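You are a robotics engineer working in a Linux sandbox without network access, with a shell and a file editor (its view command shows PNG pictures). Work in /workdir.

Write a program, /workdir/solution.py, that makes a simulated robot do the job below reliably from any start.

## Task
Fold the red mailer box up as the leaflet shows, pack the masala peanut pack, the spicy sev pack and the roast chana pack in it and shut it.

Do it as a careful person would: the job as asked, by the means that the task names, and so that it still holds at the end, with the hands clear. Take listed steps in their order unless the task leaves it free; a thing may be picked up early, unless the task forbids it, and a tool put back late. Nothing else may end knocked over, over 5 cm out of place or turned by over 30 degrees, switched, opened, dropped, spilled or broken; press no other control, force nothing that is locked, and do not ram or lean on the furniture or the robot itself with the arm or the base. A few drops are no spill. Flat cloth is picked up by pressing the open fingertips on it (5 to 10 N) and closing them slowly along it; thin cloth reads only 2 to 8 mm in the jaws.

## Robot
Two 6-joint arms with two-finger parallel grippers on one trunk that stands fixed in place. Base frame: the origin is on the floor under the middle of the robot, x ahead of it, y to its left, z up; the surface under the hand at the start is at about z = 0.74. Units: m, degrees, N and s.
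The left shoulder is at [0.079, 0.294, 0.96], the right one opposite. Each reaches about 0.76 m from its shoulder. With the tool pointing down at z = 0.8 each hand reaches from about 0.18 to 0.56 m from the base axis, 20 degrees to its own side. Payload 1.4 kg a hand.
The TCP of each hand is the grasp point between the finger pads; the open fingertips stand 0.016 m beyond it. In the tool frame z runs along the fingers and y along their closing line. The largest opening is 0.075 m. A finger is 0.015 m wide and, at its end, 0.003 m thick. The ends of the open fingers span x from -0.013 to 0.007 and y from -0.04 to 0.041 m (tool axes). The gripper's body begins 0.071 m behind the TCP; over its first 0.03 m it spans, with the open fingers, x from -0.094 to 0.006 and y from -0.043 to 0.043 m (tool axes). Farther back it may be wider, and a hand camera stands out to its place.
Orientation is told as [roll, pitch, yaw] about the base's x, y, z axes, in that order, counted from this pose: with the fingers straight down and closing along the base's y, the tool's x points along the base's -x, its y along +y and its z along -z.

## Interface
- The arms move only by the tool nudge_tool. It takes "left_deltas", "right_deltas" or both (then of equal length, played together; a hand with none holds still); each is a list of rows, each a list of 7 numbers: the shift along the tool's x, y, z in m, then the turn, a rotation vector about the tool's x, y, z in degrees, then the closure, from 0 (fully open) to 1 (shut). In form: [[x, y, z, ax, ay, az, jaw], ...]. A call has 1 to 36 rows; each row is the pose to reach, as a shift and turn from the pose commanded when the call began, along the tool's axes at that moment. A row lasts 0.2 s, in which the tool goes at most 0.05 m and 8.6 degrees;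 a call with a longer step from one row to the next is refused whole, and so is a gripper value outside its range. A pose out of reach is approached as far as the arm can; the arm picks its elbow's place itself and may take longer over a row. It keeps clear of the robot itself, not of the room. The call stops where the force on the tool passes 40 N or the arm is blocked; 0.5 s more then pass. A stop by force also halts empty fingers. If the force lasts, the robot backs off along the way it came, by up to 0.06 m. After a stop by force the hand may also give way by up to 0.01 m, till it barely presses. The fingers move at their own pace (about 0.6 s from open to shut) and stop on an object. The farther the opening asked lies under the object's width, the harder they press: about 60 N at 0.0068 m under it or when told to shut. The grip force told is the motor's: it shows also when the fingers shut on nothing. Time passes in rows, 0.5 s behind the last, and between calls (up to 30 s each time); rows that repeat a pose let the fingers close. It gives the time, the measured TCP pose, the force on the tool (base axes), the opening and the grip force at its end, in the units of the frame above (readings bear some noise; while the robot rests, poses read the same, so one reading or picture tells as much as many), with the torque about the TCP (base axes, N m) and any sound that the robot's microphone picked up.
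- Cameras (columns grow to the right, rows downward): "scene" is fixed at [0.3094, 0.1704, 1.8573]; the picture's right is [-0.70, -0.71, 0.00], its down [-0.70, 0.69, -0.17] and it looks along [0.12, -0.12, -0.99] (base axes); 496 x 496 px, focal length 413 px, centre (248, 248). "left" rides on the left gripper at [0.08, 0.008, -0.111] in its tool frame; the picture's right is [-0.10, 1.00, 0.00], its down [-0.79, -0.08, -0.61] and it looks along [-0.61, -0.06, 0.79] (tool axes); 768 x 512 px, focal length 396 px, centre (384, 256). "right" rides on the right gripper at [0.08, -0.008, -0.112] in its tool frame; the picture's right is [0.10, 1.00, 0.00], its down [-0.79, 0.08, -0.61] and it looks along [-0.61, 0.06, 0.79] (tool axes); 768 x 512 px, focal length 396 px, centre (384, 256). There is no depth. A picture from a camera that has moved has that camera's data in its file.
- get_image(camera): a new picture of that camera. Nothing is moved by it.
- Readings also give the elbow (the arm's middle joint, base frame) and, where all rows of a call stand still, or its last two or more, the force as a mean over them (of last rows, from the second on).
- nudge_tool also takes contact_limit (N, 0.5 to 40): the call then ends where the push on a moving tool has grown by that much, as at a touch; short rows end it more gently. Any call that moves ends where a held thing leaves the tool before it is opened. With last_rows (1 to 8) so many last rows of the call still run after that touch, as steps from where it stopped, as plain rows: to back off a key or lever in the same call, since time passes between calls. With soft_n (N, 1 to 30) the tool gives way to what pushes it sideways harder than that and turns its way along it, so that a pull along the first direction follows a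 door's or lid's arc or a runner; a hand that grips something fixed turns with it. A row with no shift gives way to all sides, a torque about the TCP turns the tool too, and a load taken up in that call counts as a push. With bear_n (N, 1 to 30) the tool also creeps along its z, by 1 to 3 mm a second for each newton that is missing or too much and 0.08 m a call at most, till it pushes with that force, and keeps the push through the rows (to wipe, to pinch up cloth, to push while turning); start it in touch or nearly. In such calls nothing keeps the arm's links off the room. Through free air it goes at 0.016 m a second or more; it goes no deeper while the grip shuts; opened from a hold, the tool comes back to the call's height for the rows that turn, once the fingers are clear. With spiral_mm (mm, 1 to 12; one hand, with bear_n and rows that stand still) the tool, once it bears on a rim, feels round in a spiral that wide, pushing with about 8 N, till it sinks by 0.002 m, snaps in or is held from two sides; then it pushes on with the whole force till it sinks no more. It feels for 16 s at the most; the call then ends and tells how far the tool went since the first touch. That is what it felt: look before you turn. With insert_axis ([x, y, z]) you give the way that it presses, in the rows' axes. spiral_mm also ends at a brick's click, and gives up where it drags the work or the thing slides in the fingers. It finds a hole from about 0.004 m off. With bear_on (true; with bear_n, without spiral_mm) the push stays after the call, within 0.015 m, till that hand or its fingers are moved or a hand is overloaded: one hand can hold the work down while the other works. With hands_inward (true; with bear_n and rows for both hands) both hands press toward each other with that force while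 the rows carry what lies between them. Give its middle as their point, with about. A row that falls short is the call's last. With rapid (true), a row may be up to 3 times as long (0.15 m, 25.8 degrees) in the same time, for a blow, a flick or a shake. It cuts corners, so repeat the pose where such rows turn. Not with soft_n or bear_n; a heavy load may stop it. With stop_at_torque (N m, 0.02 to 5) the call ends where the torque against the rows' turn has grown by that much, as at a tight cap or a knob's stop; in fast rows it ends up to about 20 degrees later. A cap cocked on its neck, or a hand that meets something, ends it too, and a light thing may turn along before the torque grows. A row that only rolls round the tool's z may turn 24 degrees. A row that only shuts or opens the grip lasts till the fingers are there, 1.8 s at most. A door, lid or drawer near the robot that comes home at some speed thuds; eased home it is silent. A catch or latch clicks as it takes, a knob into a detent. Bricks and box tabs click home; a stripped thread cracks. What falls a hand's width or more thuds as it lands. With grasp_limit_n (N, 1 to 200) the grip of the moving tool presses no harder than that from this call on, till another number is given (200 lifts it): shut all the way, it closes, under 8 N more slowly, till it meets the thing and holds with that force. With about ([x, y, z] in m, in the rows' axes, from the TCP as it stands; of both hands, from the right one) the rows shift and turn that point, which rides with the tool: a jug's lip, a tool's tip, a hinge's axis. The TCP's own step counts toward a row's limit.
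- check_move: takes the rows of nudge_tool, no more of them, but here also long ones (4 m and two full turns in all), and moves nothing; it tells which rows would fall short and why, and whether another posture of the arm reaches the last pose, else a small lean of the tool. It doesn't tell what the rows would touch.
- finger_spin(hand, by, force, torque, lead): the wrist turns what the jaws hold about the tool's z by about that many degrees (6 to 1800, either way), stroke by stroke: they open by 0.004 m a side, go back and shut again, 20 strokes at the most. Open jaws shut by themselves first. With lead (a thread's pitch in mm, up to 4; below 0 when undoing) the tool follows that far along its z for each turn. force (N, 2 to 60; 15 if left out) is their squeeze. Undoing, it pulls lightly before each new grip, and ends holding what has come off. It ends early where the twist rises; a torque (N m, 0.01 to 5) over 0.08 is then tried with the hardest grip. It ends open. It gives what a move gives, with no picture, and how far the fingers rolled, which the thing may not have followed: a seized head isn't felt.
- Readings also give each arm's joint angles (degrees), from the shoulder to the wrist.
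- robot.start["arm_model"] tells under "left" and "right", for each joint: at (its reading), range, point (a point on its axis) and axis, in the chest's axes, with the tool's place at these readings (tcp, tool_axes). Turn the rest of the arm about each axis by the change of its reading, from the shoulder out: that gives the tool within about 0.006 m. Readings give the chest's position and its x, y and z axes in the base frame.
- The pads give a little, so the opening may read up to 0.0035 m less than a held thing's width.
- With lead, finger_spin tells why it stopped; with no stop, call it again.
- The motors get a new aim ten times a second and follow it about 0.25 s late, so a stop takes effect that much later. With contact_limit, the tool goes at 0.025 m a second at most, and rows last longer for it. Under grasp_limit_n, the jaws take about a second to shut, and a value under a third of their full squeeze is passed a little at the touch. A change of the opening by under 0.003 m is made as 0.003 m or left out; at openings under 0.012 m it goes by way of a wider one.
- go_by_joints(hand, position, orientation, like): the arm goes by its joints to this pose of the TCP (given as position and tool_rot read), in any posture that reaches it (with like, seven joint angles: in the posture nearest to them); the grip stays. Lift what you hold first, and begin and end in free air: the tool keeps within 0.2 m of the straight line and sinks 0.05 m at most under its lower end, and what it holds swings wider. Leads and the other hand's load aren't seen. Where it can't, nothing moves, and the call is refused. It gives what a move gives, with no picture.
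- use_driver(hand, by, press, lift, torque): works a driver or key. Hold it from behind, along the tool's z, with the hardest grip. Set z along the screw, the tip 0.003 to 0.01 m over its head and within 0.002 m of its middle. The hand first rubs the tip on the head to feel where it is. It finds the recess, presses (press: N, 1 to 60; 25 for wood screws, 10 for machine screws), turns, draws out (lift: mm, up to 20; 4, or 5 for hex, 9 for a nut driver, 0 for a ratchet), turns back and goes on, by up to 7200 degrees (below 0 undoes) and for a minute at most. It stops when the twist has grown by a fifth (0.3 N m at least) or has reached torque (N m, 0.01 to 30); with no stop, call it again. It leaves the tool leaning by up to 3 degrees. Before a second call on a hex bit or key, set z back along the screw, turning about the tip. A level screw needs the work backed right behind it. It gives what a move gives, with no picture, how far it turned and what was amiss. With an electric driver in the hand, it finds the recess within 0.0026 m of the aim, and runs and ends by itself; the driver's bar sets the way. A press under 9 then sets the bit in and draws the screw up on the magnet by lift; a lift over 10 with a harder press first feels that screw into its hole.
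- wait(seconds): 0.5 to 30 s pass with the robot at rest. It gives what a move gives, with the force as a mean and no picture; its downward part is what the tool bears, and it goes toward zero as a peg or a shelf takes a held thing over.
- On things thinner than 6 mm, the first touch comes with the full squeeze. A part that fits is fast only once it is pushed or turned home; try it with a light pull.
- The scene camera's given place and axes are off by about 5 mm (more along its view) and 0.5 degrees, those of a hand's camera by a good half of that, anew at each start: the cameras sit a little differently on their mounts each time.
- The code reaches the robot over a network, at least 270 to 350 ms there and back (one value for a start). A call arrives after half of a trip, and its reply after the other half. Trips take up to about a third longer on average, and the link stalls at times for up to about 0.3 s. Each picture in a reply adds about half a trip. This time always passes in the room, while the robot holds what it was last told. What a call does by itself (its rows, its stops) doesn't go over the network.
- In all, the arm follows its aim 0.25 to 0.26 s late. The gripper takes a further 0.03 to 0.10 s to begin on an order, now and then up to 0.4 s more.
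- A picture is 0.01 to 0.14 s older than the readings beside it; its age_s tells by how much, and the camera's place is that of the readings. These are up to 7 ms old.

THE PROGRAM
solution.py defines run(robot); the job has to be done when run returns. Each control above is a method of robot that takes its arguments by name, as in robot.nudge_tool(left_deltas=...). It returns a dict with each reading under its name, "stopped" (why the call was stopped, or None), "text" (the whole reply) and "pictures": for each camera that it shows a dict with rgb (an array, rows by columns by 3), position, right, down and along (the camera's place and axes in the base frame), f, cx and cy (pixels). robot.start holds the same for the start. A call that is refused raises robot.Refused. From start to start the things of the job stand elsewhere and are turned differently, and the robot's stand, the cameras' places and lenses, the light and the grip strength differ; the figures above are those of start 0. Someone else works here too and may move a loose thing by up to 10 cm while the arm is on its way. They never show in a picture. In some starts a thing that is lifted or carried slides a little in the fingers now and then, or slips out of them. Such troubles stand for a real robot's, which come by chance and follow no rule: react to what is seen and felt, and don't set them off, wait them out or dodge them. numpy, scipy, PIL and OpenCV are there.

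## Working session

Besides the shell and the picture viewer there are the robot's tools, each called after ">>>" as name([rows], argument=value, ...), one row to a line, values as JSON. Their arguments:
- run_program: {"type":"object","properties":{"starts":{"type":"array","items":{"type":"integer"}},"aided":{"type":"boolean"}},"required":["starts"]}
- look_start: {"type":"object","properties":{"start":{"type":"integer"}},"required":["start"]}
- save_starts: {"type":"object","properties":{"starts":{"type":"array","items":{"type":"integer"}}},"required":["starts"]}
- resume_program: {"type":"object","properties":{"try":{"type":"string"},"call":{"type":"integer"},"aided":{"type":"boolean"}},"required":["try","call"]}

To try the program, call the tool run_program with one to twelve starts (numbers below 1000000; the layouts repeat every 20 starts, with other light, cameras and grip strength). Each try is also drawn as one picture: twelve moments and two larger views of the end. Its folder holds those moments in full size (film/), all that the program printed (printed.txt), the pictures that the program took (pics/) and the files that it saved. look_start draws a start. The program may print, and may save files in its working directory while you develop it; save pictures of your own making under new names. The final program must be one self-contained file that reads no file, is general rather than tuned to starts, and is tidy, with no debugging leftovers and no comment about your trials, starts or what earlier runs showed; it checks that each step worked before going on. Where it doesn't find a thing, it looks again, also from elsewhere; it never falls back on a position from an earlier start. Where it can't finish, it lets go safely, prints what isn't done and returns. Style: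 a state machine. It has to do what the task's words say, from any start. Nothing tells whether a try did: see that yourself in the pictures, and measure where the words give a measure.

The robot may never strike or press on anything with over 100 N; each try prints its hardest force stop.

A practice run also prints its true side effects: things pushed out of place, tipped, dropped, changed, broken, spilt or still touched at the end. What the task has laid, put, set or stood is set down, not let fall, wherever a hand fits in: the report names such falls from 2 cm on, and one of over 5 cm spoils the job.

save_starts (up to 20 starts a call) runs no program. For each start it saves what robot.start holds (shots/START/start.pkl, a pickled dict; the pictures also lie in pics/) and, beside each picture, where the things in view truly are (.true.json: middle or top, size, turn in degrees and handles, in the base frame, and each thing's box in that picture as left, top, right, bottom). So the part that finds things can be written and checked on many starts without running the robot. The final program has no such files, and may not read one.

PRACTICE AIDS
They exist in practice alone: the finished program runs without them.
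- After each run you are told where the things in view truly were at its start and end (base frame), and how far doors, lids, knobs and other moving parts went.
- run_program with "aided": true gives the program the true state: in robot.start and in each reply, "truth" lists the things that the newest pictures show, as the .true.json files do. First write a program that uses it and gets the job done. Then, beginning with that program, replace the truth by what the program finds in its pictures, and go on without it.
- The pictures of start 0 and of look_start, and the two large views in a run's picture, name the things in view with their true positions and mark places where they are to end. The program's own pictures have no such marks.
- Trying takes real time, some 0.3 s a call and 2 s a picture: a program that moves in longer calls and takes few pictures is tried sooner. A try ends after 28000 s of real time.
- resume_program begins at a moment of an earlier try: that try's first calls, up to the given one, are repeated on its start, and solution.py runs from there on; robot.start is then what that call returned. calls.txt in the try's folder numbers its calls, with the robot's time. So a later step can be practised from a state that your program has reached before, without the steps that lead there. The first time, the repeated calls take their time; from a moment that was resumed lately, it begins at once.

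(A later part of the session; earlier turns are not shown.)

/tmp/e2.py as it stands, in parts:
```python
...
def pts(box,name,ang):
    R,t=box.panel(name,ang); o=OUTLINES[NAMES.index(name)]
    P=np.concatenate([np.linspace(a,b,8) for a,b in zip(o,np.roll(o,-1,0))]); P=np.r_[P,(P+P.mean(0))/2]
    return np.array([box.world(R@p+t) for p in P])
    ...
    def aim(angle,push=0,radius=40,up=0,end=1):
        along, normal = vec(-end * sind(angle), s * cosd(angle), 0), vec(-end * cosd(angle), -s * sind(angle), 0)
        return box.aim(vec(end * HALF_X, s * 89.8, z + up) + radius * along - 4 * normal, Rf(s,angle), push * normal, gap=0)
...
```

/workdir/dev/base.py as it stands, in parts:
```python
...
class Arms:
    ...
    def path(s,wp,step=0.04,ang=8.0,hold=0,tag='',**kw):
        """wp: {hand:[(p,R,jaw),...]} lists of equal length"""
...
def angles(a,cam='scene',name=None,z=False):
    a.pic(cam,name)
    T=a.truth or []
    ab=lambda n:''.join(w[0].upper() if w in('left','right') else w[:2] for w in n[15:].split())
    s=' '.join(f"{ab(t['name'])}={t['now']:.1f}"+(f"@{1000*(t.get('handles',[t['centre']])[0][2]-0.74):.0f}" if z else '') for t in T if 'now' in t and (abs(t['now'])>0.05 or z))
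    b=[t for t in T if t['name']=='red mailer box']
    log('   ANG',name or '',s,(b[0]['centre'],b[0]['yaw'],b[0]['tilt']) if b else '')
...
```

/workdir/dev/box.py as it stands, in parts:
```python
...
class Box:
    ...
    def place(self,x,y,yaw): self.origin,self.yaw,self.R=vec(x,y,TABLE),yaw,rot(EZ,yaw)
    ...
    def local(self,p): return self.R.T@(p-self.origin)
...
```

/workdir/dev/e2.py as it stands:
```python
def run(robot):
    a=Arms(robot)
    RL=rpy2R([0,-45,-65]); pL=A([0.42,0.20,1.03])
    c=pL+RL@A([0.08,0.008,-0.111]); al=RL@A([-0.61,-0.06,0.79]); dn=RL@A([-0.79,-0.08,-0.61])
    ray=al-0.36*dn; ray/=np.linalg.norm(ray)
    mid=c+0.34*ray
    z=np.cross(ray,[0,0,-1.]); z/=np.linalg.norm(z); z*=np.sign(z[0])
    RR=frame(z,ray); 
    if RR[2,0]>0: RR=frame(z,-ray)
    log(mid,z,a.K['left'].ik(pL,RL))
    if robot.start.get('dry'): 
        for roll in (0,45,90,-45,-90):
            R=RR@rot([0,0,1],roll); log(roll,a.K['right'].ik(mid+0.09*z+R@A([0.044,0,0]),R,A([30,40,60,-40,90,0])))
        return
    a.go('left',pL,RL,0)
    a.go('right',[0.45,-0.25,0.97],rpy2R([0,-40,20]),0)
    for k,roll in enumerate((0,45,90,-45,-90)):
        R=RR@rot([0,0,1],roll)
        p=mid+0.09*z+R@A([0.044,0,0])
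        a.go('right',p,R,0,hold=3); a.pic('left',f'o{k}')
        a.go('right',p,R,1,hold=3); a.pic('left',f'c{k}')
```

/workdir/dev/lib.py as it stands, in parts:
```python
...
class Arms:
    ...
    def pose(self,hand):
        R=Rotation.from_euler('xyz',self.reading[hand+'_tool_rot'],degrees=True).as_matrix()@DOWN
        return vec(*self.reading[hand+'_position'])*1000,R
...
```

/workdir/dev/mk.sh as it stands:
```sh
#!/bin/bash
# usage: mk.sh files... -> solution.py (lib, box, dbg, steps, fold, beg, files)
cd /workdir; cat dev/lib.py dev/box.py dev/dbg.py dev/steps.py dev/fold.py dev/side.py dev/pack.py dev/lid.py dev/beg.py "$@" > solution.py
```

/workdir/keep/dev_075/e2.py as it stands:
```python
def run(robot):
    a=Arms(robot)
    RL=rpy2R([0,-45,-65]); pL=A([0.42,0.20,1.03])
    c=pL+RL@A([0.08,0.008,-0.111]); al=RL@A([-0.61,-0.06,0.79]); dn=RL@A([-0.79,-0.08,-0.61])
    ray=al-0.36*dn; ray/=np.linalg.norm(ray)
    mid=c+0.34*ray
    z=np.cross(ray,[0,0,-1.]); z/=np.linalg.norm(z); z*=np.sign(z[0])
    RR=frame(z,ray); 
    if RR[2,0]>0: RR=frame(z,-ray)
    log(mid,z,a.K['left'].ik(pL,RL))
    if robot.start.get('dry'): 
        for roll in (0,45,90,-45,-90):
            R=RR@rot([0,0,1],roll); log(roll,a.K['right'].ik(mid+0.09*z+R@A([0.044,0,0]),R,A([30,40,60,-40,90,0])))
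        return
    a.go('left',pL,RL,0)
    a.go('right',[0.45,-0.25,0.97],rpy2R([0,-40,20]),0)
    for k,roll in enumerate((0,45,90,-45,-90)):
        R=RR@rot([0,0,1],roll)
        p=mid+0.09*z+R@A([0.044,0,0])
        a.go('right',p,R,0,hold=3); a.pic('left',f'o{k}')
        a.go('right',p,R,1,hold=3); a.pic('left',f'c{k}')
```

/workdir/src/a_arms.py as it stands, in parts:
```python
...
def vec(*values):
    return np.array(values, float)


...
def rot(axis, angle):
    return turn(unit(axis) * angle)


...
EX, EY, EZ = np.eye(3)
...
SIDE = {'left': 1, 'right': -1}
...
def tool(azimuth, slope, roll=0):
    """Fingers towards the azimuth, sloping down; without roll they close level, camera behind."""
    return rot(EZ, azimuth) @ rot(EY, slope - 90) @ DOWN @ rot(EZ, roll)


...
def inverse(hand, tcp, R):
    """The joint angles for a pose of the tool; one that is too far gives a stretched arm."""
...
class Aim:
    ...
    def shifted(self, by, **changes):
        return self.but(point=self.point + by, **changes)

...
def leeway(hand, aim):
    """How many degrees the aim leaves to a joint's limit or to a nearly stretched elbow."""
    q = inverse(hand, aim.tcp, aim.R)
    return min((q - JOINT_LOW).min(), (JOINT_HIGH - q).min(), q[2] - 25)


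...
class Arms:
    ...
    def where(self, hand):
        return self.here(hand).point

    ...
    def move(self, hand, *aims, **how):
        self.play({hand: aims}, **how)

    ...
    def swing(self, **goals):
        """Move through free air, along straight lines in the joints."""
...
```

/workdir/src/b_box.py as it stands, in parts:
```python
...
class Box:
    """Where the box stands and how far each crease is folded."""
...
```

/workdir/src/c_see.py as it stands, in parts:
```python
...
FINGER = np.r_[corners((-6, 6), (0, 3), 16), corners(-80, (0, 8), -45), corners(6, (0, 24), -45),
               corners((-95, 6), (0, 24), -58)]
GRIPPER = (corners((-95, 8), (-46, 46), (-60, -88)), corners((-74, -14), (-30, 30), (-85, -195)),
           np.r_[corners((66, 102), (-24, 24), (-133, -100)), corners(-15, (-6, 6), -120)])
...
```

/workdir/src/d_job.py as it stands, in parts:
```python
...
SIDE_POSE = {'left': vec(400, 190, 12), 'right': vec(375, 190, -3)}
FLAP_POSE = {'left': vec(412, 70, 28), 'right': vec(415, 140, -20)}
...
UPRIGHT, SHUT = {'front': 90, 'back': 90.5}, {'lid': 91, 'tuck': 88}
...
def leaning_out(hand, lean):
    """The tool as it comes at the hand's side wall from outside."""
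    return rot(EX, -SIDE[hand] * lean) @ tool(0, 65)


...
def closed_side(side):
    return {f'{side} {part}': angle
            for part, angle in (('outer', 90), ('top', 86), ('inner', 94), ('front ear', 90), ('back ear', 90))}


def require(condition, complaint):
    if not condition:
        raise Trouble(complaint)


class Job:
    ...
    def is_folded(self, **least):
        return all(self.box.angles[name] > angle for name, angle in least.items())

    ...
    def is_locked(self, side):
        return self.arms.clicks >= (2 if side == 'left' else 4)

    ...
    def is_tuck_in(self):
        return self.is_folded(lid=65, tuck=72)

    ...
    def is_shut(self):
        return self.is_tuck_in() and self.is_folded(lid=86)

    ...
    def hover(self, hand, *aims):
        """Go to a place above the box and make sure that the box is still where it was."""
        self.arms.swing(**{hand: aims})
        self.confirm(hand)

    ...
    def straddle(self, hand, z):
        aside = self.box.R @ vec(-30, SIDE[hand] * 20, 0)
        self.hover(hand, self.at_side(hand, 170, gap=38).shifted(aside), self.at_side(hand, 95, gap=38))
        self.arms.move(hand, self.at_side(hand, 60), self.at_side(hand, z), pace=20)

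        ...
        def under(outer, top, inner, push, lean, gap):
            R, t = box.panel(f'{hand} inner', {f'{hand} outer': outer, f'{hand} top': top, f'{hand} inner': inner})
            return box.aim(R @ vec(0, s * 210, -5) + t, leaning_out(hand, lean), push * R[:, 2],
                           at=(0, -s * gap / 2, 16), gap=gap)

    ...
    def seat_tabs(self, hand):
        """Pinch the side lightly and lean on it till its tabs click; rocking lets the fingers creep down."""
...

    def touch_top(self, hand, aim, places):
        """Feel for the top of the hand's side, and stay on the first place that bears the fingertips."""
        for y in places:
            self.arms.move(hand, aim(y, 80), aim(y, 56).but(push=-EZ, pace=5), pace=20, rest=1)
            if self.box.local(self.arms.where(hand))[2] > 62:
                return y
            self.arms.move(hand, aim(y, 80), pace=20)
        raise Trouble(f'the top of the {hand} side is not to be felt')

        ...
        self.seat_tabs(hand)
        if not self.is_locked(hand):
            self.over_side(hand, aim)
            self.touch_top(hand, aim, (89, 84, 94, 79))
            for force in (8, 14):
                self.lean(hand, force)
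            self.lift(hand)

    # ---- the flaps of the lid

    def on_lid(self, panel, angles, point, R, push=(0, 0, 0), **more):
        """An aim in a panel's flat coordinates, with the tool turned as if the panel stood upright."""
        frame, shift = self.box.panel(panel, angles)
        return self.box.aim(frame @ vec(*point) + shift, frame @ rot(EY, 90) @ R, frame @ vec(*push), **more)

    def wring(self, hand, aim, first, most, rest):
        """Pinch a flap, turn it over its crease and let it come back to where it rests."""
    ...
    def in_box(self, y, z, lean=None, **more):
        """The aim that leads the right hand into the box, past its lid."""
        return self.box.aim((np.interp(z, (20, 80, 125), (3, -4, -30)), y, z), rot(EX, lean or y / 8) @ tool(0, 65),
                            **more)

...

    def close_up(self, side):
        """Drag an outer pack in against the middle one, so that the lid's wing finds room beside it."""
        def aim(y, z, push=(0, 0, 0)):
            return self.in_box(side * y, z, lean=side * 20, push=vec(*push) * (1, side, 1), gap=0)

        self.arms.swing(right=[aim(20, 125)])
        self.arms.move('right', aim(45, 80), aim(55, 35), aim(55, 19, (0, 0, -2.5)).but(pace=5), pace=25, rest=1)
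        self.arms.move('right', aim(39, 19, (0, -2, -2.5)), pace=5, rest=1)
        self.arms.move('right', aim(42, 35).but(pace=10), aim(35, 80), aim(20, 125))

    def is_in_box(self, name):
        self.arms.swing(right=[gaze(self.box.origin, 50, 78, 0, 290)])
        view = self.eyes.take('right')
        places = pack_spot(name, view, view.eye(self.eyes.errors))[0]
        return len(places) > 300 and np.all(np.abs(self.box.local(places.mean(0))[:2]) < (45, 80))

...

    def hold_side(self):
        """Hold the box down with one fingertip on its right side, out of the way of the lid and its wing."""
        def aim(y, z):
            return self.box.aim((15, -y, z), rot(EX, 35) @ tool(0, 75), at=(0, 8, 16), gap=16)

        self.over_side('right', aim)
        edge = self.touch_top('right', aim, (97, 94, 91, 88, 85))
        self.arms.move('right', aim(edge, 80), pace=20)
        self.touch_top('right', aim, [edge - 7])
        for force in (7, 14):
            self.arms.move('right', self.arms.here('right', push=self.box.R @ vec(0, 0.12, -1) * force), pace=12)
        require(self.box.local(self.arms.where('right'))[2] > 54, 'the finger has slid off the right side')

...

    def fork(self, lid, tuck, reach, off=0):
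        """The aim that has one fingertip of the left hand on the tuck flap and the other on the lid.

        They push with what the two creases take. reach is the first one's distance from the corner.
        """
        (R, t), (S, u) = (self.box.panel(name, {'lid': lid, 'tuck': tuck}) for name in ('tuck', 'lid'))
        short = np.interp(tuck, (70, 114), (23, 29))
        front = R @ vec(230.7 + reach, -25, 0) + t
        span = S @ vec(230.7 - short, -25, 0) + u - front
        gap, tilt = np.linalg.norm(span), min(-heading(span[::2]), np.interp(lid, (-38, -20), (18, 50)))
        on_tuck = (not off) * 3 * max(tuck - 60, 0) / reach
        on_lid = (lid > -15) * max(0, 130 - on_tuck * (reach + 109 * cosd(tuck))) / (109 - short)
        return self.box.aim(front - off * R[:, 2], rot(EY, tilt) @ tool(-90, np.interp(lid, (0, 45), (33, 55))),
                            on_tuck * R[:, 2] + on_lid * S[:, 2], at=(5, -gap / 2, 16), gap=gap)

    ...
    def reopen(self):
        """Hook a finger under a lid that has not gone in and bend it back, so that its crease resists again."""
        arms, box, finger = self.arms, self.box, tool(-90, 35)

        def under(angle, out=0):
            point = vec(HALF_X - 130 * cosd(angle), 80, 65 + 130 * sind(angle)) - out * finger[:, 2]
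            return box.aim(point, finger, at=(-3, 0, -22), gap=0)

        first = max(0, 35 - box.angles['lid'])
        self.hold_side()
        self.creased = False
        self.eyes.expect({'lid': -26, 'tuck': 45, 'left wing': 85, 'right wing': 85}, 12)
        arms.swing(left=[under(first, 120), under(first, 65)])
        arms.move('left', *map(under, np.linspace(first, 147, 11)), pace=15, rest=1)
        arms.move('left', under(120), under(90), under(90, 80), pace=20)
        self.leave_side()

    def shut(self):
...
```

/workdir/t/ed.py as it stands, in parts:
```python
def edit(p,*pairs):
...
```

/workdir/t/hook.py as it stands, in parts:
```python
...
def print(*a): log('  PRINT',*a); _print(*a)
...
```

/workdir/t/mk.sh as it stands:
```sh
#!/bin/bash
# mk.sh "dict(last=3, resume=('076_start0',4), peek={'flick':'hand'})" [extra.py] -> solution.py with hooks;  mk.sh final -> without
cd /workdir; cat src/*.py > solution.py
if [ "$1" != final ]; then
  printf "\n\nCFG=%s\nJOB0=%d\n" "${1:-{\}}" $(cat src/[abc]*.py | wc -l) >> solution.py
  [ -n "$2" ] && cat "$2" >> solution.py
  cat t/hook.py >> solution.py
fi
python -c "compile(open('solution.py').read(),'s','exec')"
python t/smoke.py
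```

View /tmp/v.png

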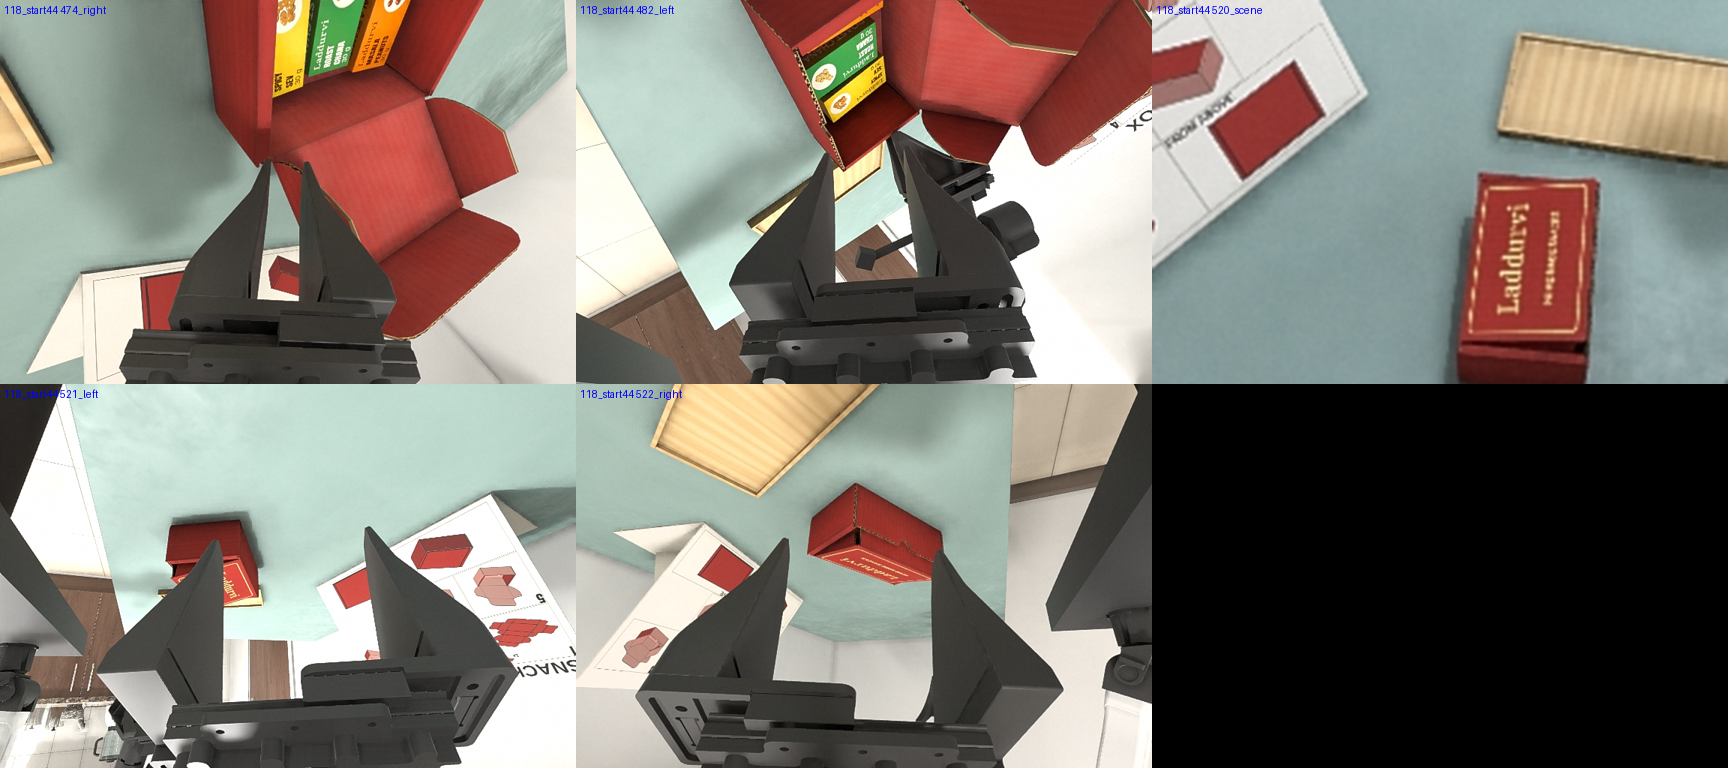

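```bash
cd /workdir
cat > /tmp/e3.py <<'E'
exec(open('/tmp/e2.py').read().split("if __name__")[0])
def clear(aim,P,gap):
    L=(P-aim.tcp)@aim.R; f=FINGER+(0,gap/2,0)
    H=[ConvexHull(p).equations for p in [f,f*(1,-1,1),*GRIPPER]]
    return round(min((L@h[:,:3].T+h[:,3]).max(1).min() for h in H))
box=Box(*FLAP_POSE['left']); box.angles.update({**UPRIGHT,**closed_side('left'),**closed_side('right'),'lid':-30,'tuck':60,'left wing':95,'right wing':95})
for lid in(-25,-34):
 P=np.concatenate([pts(box,n,{'lid':lid}) for n in('left wing','right wing','lid','tuck')]); Q=np.concatenate([pts(box,n,{}) for n in('left top','right top','front','back')])
 for side in(1,-1):
  for lean,gap in((20,75),(26,60),(26,75),(30,50)):
    A=[box.aim((np.interp(z, (20, 80, 125), (-5, -12, -35)), side*y, z), rot(EX, side*lean) @ tool(0, 65),at=(0,side*gap/2,16)) for y,z in((50,125),(62,80),(68,35),(82,35),(82,9),(66,9),(68,35))]
    print(lid,side,lean,gap,[clear(a,P,gap) for a in A],[clear(a,Q,gap) for a in A],[round(leeway('right',a)) for a in A])
print('hold')
for d in((0,0,0),(20,15,0),(-20,-15,0),(0,0,8),(0,0,-8),(-20,15,0),(20,-15,0)):
  box=Box(*(FLAP_POSE['left']+d)); box.angles.update({**UPRIGHT,**closed_side('left'),**closed_side('right'),'lid':-30,'tuck':60,'left wing':90,'right wing':90})
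  for sl in(75,65,55):
    A=[box.aim((15,-y,z),rot(EX,55)@tool(0,sl),at=(0,-g/2,16)) for y,z,g in((130,130,22),(112,57,22),(89,57,22),(94.5,58,10))]
    P=np.concatenate([pts(box,n,{'lid':lid}) for n in('right wing','lid','tuck') for lid in(-34,-25)]); Q=np.concatenate([pts(box,n,{'lid':lid,'tuck':100}) for n in('right wing','lid','tuck') for lid in range(-30,92,6)])
    print(d,sl,[round(leeway('right',a)) for a in A],[clear(a,P,22) for a in A],clear(A[-1],Q,10),inverse('right',A[-1].tcp,A[-1].R))
E
python /tmp/e3.py; grep -h "^L .*shut:" runs/11[678]_start*/log.txt | sed -E 's/.*\] d\[[^]]*\]//' | grep -o "lid[^ ]*" | sort | uniq -c
```

```text
-25 1 20 75 [29, 10, 14, 6, 7, 11, 14] [26, 19, 11, 1, 2, 1, 11] [64, 65, 66, 64, 64, 66, 66]
-25 1 26 60 [24, 13, 14, 12, 8, 7, 14] [26, 18, 8, 4, 1, 1, 8] [68, 68, 68, 66, 66, 67, 68]
-25 1 26 75 [24, 4, 10, 12, 4, 6, 10] [23, 18, 5, 4, 1, 1, 5] [69, 68, 68, 67, 66, 67, 68]
-25 1 30 50 [20, 10, 13, 16, 6, 5, 13] [28, 17, 5, 5, 1, 2, 5] [68, 68, 69, 68, 66, 66, 69]
-25 -1 20 75 [29, 10, 14, 6, 7, 11, 14] [26, 19, 11, 1, 2, 1, 11] [41, 48, 51, 54, 54, 51, 51]
-25 -1 26 60 [24, 13, 14, 12, 8, 7, 14] [26, 18, 8, 4, 1, 1, 8] [38, 45, 49, 52, 52, 48, 49]
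-25 -1 26 75 [24, 4, 10, 12, 4, 6, 10] [23, 18, 5, 4, 1, 1, 5] [38, 45, 48, 51, 51, 47, 48]
-25 -1 30 50 [20, 10, 13, 16, 6, 5, 13] [28, 17, 5, 5, 1, 2, 5] [36, 44, 47, 50, 50, 47, 47]
-34 1 20 75 [38, 7, 14, 7, 9, 11, 14] [26, 19, 11, 1, 2, 1, 11] [64, 65, 66, 64, 64, 66, 66]
-34 1 26 60 [30, 13, 14, 14, 8, 7, 14] [26, 18, 8, 4, 1, 1, 8] [68, 68, 68, 66, 66, 67, 68]
-34 1 26 75 [30, 5, 9, 14, 4, 6, 9] [23, 18, 5, 4, 1, 1, 5] [69, 68, 68, 67, 66, 67, 68]
-34 1 30 50 [26, 15, 13, 17, 6, 5, 13] [28, 17, 5, 5, 1, 2, 5] [68, 68, 69, 68, 66, 66, 69]
-34 -1 20 75 [38, 7, 14, 7, 9, 11, 14] [26, 19, 11, 1, 2, 1, 11] [41, 48, 51, 54, 54, 51, 51]
-34 -1 26 60 [30, 13, 14, 14, 8, 7, 14] [26, 18, 8, 4, 1, 1, 8] [38, 45, 49, 52, 52, 48, 49]
-34 -1 26 75 [30, 5, 9, 14, 4, 6, 9] [23, 18, 5, 4, 1, 1, 5] [38, 45, 48, 51, 51, 47, 48]
-34 -1 30 50 [26, 15, 13, 17, 6, 5, 13] [28, 17, 5, 5, 1, 2, 5] [36, 44, 47, 50, 50, 47, 47]
hold
(0, 0, 0) 75 [26, 32, 33, 33] [30, 20, 5, 12] 2 [18. 63. 65. 40. 35.  5.]
(0, 0, 0) 65 [33, 34, 35, 34] [32, 21, 7, 13] 2 [18. 53. 87. 11. 36. 18.]
(0, 0, 0) 55 [36, 38, 40, 39] [32, 21, 10, 16] 2 [ 18.  47. 104. -15.  41.  30.]
(20, 15, 0) 75 [7, 23, 28, 27] [30, 20, 5, 12] 2 [19. 69. 52. 46. 35.  6.]
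(20, 15, 0) 65 [33, 34, 35, 35] [32, 21, 7, 13] 2 [19. 57. 78. 14. 37. 20.]
(20, 15, 0) 55 [37, 38, 40, 39] [32, 21, 10, 16] 2 [ 19.  51.  96. -12.  41.  31.]
(-20, -15, 0) 75 [31, 32, 33, 32] [30, 20, 5, 12] 2 [17. 57. 75. 36. 34.  3.]
(-20, -15, 0) 65 [32, 33, 35, 34] [32, 21, 7, 13] 2 [17. 49. 95.  8. 36. 17.]
(-20, -15, 0) 55 [35, 37, 39, 38] [32, 21, 10, 16] 2 [ 17.  44. 110. -17.  40.  29.]
(0, 0, 8) 75 [-11, -11, 9, 3] [30, 20, 5, 12] 2 [19. 81. 28. 69. 34. -7.]
(0, 0, 8) 65 [29, 31, 32, 31] [32, 21, 7, 13] 2 [19. 61. 68. 31. 33.  6.]
(0, 0, 8) 55 [32, 33, 34, 34] [32, 21, 10, 16] 2 [18. 53. 90.  1. 36. 20.]
(0, 0, -8) 75 [33, 34, 35, 35] [30, 20, 5, 12] 2 [18. 53. 85. 20. 37. 17.]
(0, 0, -8) 65 [36, 38, 40, 39] [32, 21, 7, 13] 2 [ 18.  46. 102.  -6.  41.  29.]
(0, 0, -8) 55 [42, 44, 46, 45] [32, 21, 10, 16] 2 [ 19.  43. 115. -28.  47.  38.]
(-20, 15, 0) 75 [32, 33, 33, 33] [30, 20, 5, 12] 2 [21. 58. 73. 32. 35.  9.]
(-20, 15, 0) 65 [34, 35, 36, 36] [32, 21, 7, 13] 2 [21. 50. 93.  5. 38. 22.]
(-20, 15, 0) 55 [38, 39, 42, 41] [32, 21, 10, 16] 2 [ 21.  45. 108. -20.  43.  33.]
(20, -15, 0) 75 [9, 25, 31, 29] [30, 20, 5, 12] 2 [16. 68. 54. 49. 34.  1.]
(20, -15, 0) 65 [32, 33, 34, 33] [32, 21, 7, 13] 2 [16. 56. 80. 18. 35. 15.]
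(20, -15, 0) 55 [34, 36, 38, 37] [32, 21, 10, 16] 2 [16. 49. 98. -9. 39. 27.]
      1 lid79
      1 lid8
      2 lid80
      4 lid89
     17 lid89(91)
      1 lid89(92)
      2 lid90
```

```bash
cd /workdir; python - <<'E'
s=open('/tmp/e3.py').read().split("for lid in(-25,-34):")[0]
s+='''
P=np.concatenate([pts(box,n,{'lid':lid}) for n in('left wing','right wing','lid','tuck') for lid in(-27,-38)]); Q=np.concatenate([pts(box,n,{}) for n in('front','back')])
for side in(1,):
  for lean,gap in((22,60),(26,50),(26,60),(22,50)):
   for x,sl in((-5,65),(0,65),(3,65),(-5,70),(0,70)):
    A=[box.aim((x+np.interp(z, (20, 80, 125), (0, -7, -33)), side*y, z), rot(EX, side*lean) @ tool(0, sl),at=(0,side*gap/2,16)) for y,z in((50,125),(62,80),(68,35),(83,35),(83,11),(66,11),(68,35))]
    print(lean,gap,x,sl,[clear(a,P,gap) for a in A],[clear(a,Q,gap) for a in A])
'''
open('/tmp/e4.py','w').write(s)
E
python /tmp/e4.py
```

```text
22 60 -5 65 [33, 14, 19, 8, 10, 14, 19] [25, 24, 10, 9, 2, 2, 10]
22 60 0 65 [29, 13, 18, 7, 8, 10, 18] [28, 28, 14, 14, 6, 5, 14]
22 60 3 65 [28, 14, 17, 6, 7, 7, 17] [31, 29, 16, 17, 7, 6, 16]
22 60 -5 70 [26, 13, 13, 6, 5, 5, 13] [23, 28, 16, 17, 6, 4, 16]
22 60 0 70 [25, 11, 9, 5, 1, 0, 9] [28, 32, 12, 14, 1, 0, 12]
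26 50 -5 65 [27, 16, 16, 12, 10, 12, 16] [27, 23, 8, 9, 1, 2, 8]
26 50 0 65 [27, 14, 16, 11, 8, 8, 16] [29, 28, 12, 11, 6, 5, 12]
26 50 3 65 [27, 12, 14, 10, 6, 5, 14] [30, 28, 15, 14, 6, 4, 15]
26 50 -5 70 [27, 13, 10, 9, 4, 2, 10] [26, 27, 15, 15, 3, 1, 15]
26 50 0 70 [26, 11, 8, 7, -1, -2, 8] [29, 30, 14, 12, -1, -3, 14]
26 60 -5 65 [27, 13, 13, 12, 9, 8, 13] [23, 21, 8, 7, 1, 2, 8]
26 60 0 65 [25, 13, 14, 11, 4, 5, 14] [28, 25, 11, 11, 4, 5, 11]
26 60 3 65 [23, 12, 14, 10, 2, 4, 14] [28, 26, 13, 14, 2, 4, 13]
26 60 -5 70 [20, 13, 10, 9, 0, 2, 10] [22, 25, 13, 14, 2, 1, 13]
26 60 0 70 [18, 11, 8, 5, -1, -2, 8] [26, 28, 9, 11, -1, -3, 9]
22 50 -5 65 [33, 16, 20, 8, 10, 14, 20] [28, 26, 11, 11, 3, 2, 11]
22 50 0 65 [33, 13, 18, 7, 9, 10, 18] [30, 30, 14, 14, 6, 7, 14]
22 50 3 65 [33, 14, 17, 6, 7, 7, 17] [33, 32, 17, 17, 8, 7, 17]
22 50 -5 70 [32, 13, 13, 6, 5, 5, 13] [30, 29, 17, 17, 6, 5, 17]
22 50 0 70 [28, 11, 9, 5, 2, 2, 9] [30, 33, 17, 14, 1, 4, 17]
```

```bash
cd /workdir; python - <<'E'
s=open('/tmp/e3.py').read().split("for lid in(-25,-34):")[0]
s+='''
for hand,pose in(('left',SIDE_POSE['left']),('right',SIDE_POSE['right']),('right',FLAP_POSE['left'])):
 s=SIDE[hand]
 for d in((0,0,0),(20,15,0),(-20,-15,0),(0,0,8),(0,0,-8),(-20,15,0),(20,-15,0)):
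  box=Box(*(pose+d)); box.angles.update({**UPRIGHT,**closed_side('left'),**closed_side('right'),'lid':-28})
  A=[box.aim((5,s*y,z),leaning_out(hand,58),at=(5,s*g/2,16)) for y,z,g in((135,130,24),(112,56,24),(95,56,24),(88,57,12))]
  P=np.concatenate([pts(box,n,{hand+' wing':w}) for n in(hand+' wing','lid','tuck') for w in((0,) if pose[2]<20 else (88,))])
  print(hand,pose,d,[round(leeway(hand,a)) for a in A],[clear(a,P,22) for a in A],inverse(hand,A[-1].tcp,A[-1].R))
'''
open('/tmp/e4.py','w').write(s)
E
python /tmp/e4.py; grep -c "lock the" runs/118_start*/log.txt; cat t/seat.py | head -20
```

```text
left [400. 190.  12.] (0, 0, 0) [28, 29, 30, 31] [64, 39, 33, 31] [-25.  28. 139. -14.  33.  16.]
left [400. 190.  12.] (20, 15, 0) [28, 29, 30, 30] [64, 39, 33, 31] [-26.  31. 133.  -9.  32.  14.]
left [400. 190.  12.] (-20, -15, 0) [28, 29, 30, 29] [64, 39, 33, 31] [-24.  25. 146. -20.  33.  18.]
left [400. 190.  12.] (0, 0, 8) [30, 27, 25, 25] [64, 39, 33, 31] [-25.  25. 150. -32.  37.  28.]
left [400. 190.  12.] (0, 0, -8) [27, 27, 28, 28] [64, 39, 33, 31] [-24.  33. 127.   4.  30.   4.]
left [400. 190.  12.] (-20, 15, 0) [27, 28, 28, 29] [64, 39, 33, 31] [-29.  27. 140.  -7.  31.   8.]
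left [400. 190.  12.] (20, -15, 0) [29, 31, 32, 33] [64, 39, 33, 31] [-21.  30. 138. -20.  35.  23.]
right [375. 190.  -3.] (0, 0, 0) [43, 40, 42, 41] [64, 39, 33, 31] [ 42.  40. 126. -47.  76.  67.]
right [375. 190.  -3.] (20, 15, 0) [49, 44, 46, 45] [64, 39, 33, 31] [ 42.  43. 119. -43.  76.  67.]
right [375. 190.  -3.] (-20, -15, 0) [36, 36, 38, 37] [64, 39, 33, 31] [ 43.  38. 133. -51.  76.  68.]
right [375. 190.  -3.] (0, 0, 8) [51, 48, 48, 48] [64, 39, 33, 31] [ 39.  43. 119. -40.  66.  61.]
right [375. 190.  -3.] (0, 0, -8) [36, 35, 38, 37] [64, 39, 33, 31] [ 47.  39. 131. -51.  87.  74.]
right [375. 190.  -3.] (-20, 15, 0) [41, 39, 40, 40] [64, 39, 33, 31] [ 46.  40. 127. -48.  79.  69.]
right [375. 190.  -3.] (20, -15, 0) [45, 42, 43, 43] [64, 39, 33, 31] [ 38.  41. 124. -45.  73.  65.]
right [412.  70.  28.] (0, 0, 0) [29, 31, 32, 32] [40, 25, 16, 14] [18. 52. 90.  7. 34. 20.]
right [412.  70.  28.] (20, 15, 0) [30, 31, 32, 32] [40, 25, 16, 14] [19. 57. 81. 10. 34. 22.]
right [412.  70.  28.] (-20, -15, 0) [29, 30, 31, 31] [40, 25, 16, 14] [17. 49. 97.  5. 33. 19.]
right [412.  70.  28.] (0, 0, 8) [27, 28, 29, 29] [40, 25, 16, 14] [18. 61. 71. 28. 31.  8.]
right [412.  70.  28.] (0, 0, -8) [33, 35, 36, 36] [40, 25, 16, 14] [ 18.  46. 104. -10.  38.  32.]
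right [412.  70.  28.] (-20, 15, 0) [30, 32, 33, 33] [40, 25, 16, 14] [21. 50. 96.  1. 35. 24.]
right [412.  70.  28.] (20, -15, 0) [29, 30, 30, 31] [40, 25, 16, 14] [16. 55. 83. 14. 33. 17.]
runs/118_start44/log.txt:0
runs/118_start64/log.txt:0
runs/118_start67/log.txt:0
runs/118_start70/log.txt:0
runs/118_start72/log.txt:0
runs/118_start73/log.txt:0
runs/118_start74/log.txt:0
runs/118_start75/log.txt:0
import sys,glob,re
for n in sys.argv[1:]:
  for f in sorted(glob.glob(f'/workdir/runs/{n}_start*/log.txt')):
    out='';last=None
    for l in open(f):
        if l.startswith('== 6'): out+='\n      R '
        if 'seat_tabs' in l or 'press_side' in l or 'tighten' in l:
            if l.startswith('j') and ('(0,' in l): out+=' P'+re.search(r'\(0, ([\d.]+)\) w([\d.]+)',l).expand(r'\1:\2')
            elif l.startswith('m') and 'lean' in l and 'seat' in l: out+=' '+re.search(r'at\[(.*?)\]',l)[1].split()[2]
            elif l.startswith('  !') and 'click' in l: out+=' '+('p' if 'press_side' in l and 'seat' not in l else '')+'C'*l.count('click')
    print(f.split('/')[3][:3],f.split('/')[3][9:],'L',out)
```

```bash
cd /workdir; python - <<'E'
import sys,re; sys.path.insert(0,'t'); from ed import edit
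s=open('src/d_job.py').read()
def cut(a,b):
    return s[s.index(a):s.index(b,s.index(a))]
edit('d',
(cut("    def touch_top(self","    # ---- the flaps of the lid"),'''    def hold_side(self, hand):
        """Press the box down by the top of a closed side, out of the way of the lid and its wing.

        The lower fingertip is set against the wall first, so that the upper one comes down on the middle of the top.
        """
        arms, box, s = self.arms, self.box, SIDE[hand]

        def aim(y, z, gap, **more):
            return box.aim((5, s * y, z), leaning_out(hand, 60), at=(5, s * gap / 2, 16), gap=gap, **more)

        self.hover(hand, aim(135, 130, 23))
        arms.move(hand, aim(112, 55, 23), aim(95, 55, 23, pace=6), aim(88, 56, 11, pace=3.5), pace=25, rest=2)
        box.place(*box.pose + box.R @ vec(0, -5 * s, 0))
        for force in (7, 14):
            arms.move(hand, arms.here(hand, push=box.R @ vec(0, -0.12 * s, -1) * force), pace=12)
        require(box.local(arms.where(hand))[2] > 45, f'the finger has slid off the {hand} side')

    def leave_side(self, hand):
        here, out = self.arms.here(hand), self.box.R @ vec(0, SIDE[hand], 1)
        self.arms.move(hand, here, here.shifted(10 * out), here.shifted(70 * out), pace=20)

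    def lock_side(self, hand):
        """Seat the tabs once more; if they still don't click, press on top of the side."""
        self.straddle(hand, 30)
        self.seat_tabs(hand)
        if not self.is_locked(hand):
            self.hold_side(hand)
            self.leave_side(hand)

'''),
(cut("    def hold_side(self):","    def fork(self"),""),
(cut("    def close_up(self","    def is_in_box"),'''    def close_up(self, side):
        """Push an outer pack in with a fingertip that comes down along the wall, to leave room for the wing."""
        def aim(y, z, **more):
            return self.in_box(side * y, z, lean=side * 23, at=(0, side * 25, 16), gap=50, **more)

        self.arms.swing(right=[aim(50, 125)])
        self.arms.move('right', aim(62, 80), aim(68, 35), aim(85, 35, pace=7), aim(85, 11, pace=7), pace=25, rest=1)
        self.arms.move('right', aim(68, 11), pace=5, rest=1)
        self.arms.move('right', aim(70, 35, pace=10), aim(62, 80), aim(50, 125))

'''),
("""        self.hold_side()
        self.creased""","""        self.hold_side('right')
        self.creased"""),
("""under(90, 80), pace=20)
        self.leave_side()""","""under(90, 80), pace=20)
        self.leave_side('right')"""),
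("""        self.hold_side()
        if self.is_tuck_in""","""        self.hold_side('right')
        if self.is_tuck_in"""),
("""        self.leave_side()
        arms.swing""","""        self.leave_side('right')
        arms.swing"""),
("return self.is_tuck_in() and self.is_folded(lid=86)","return self.is_tuck_in() and self.is_folded(lid=86) and self.eyes.doubt['lid'] < 4"),
)
E
t/mk.sh "dict(packs=1,peek={'close_up':'scene','hold_side':'scene'})"; grep -n "^== 1[45]" runs/118_start44/log.txt runs/118_start70/log.txt; sed -n '/== 13/,/== 14/p' runs/118_start72/log.txt | cut -c1-150 | head -16;  sed -n '/== 13/,/== 14/p' runs/118_start74/log.txt | cut -c1-150 | head -12
```

```text
smoke ok
runs/118_start44/log.txt:365:== 14 pack the roast chana pack #389 t757 real1791
runs/118_start44/log.txt:404:== 15 shut the lid #434 t832 real1912
runs/118_start70/log.txt:435:== 14 pack the roast chana pack #456 t894 real2007
runs/118_start70/log.txt:475:== 15 shut the lid #502 t971 real2118
== 13 pack the spicy sev pack #364 t717 real1733
s #365 park:125/pack:815 r at[-191 -221  205] e[1 0 0] w75
s #368 find_pack:728/pick:736 r at[ -92 -195   23] e[-1  1  1] w75
s #370 pick:738/pack:816 r at[-121 -222   96] e[ 0 -1 -1] w64
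m #372 pick:746/pack:816 r at[ -87 -196   12] e[ 2 -2  2] w64
j #373 pick:752/pack:816 r (0, 16) w0.0
  PRINT Trouble while trying to pack the spicy sev pack: the spicy sev pack is not between the fingers
== 99 back off #373 t734 real1752
j #375 back_off:175 l (75.0,) w74.9
j #377 back_off:175 r (15,) w15.1
m #378 back_off:181 r at[-100 -213  195] e[-1 -1 -5] w15
s #379 park:125/inspect:128 l at[146 343 205] e[ 0 -1  0] w75
s #379 park:125/inspect:128 r at[-191 -222  205] e[ 1 -1  0] w75
L #382 inspect:132/back_off:183 slr 0.95 [408  68  26] d[11.6 -1.2 -0.4] lid-39 tuck65 Lw92 Rw90 Rt86(80)
== 13 pack the spicy sev pack #382 t743 real1766
s #383 is_in_box:806/pack:812 r at[-2  1  0] e[-2  1  0] w75
== 13 pack the spicy sev pack #397 t788 real1930
s #398 park:125/pack:815 r at[-200 -218  204] e[ 1 -1 -1] w75
s #400 find_pack:728/pick:736 r at[-108 -221   22] e[0 1 0] w75
s #402 pick:738/pack:816 r at[-141 -250   94] e[ 0  0 -2] w64
m #404 pick:746/pack:816 r at[-108 -228   12] e[ 1 -2  2] w64
j #405 pick:752/pack:816 r (0, 16) w0.0
  PRINT Trouble while trying to pack the spicy sev pack: the spicy sev pack is not between the fingers
== 99 back off #405 t804 real1945
j #407 back_off:175 l (75.0,) w75.1
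j #409 back_off:175 r (15,) w15.1
m #410 back_off:181 r at[-123 -245  197] e[-2  0 -3] w15
s #411 park:125/inspect:128 l at[139 345 206] e[0 0 1] w75
```

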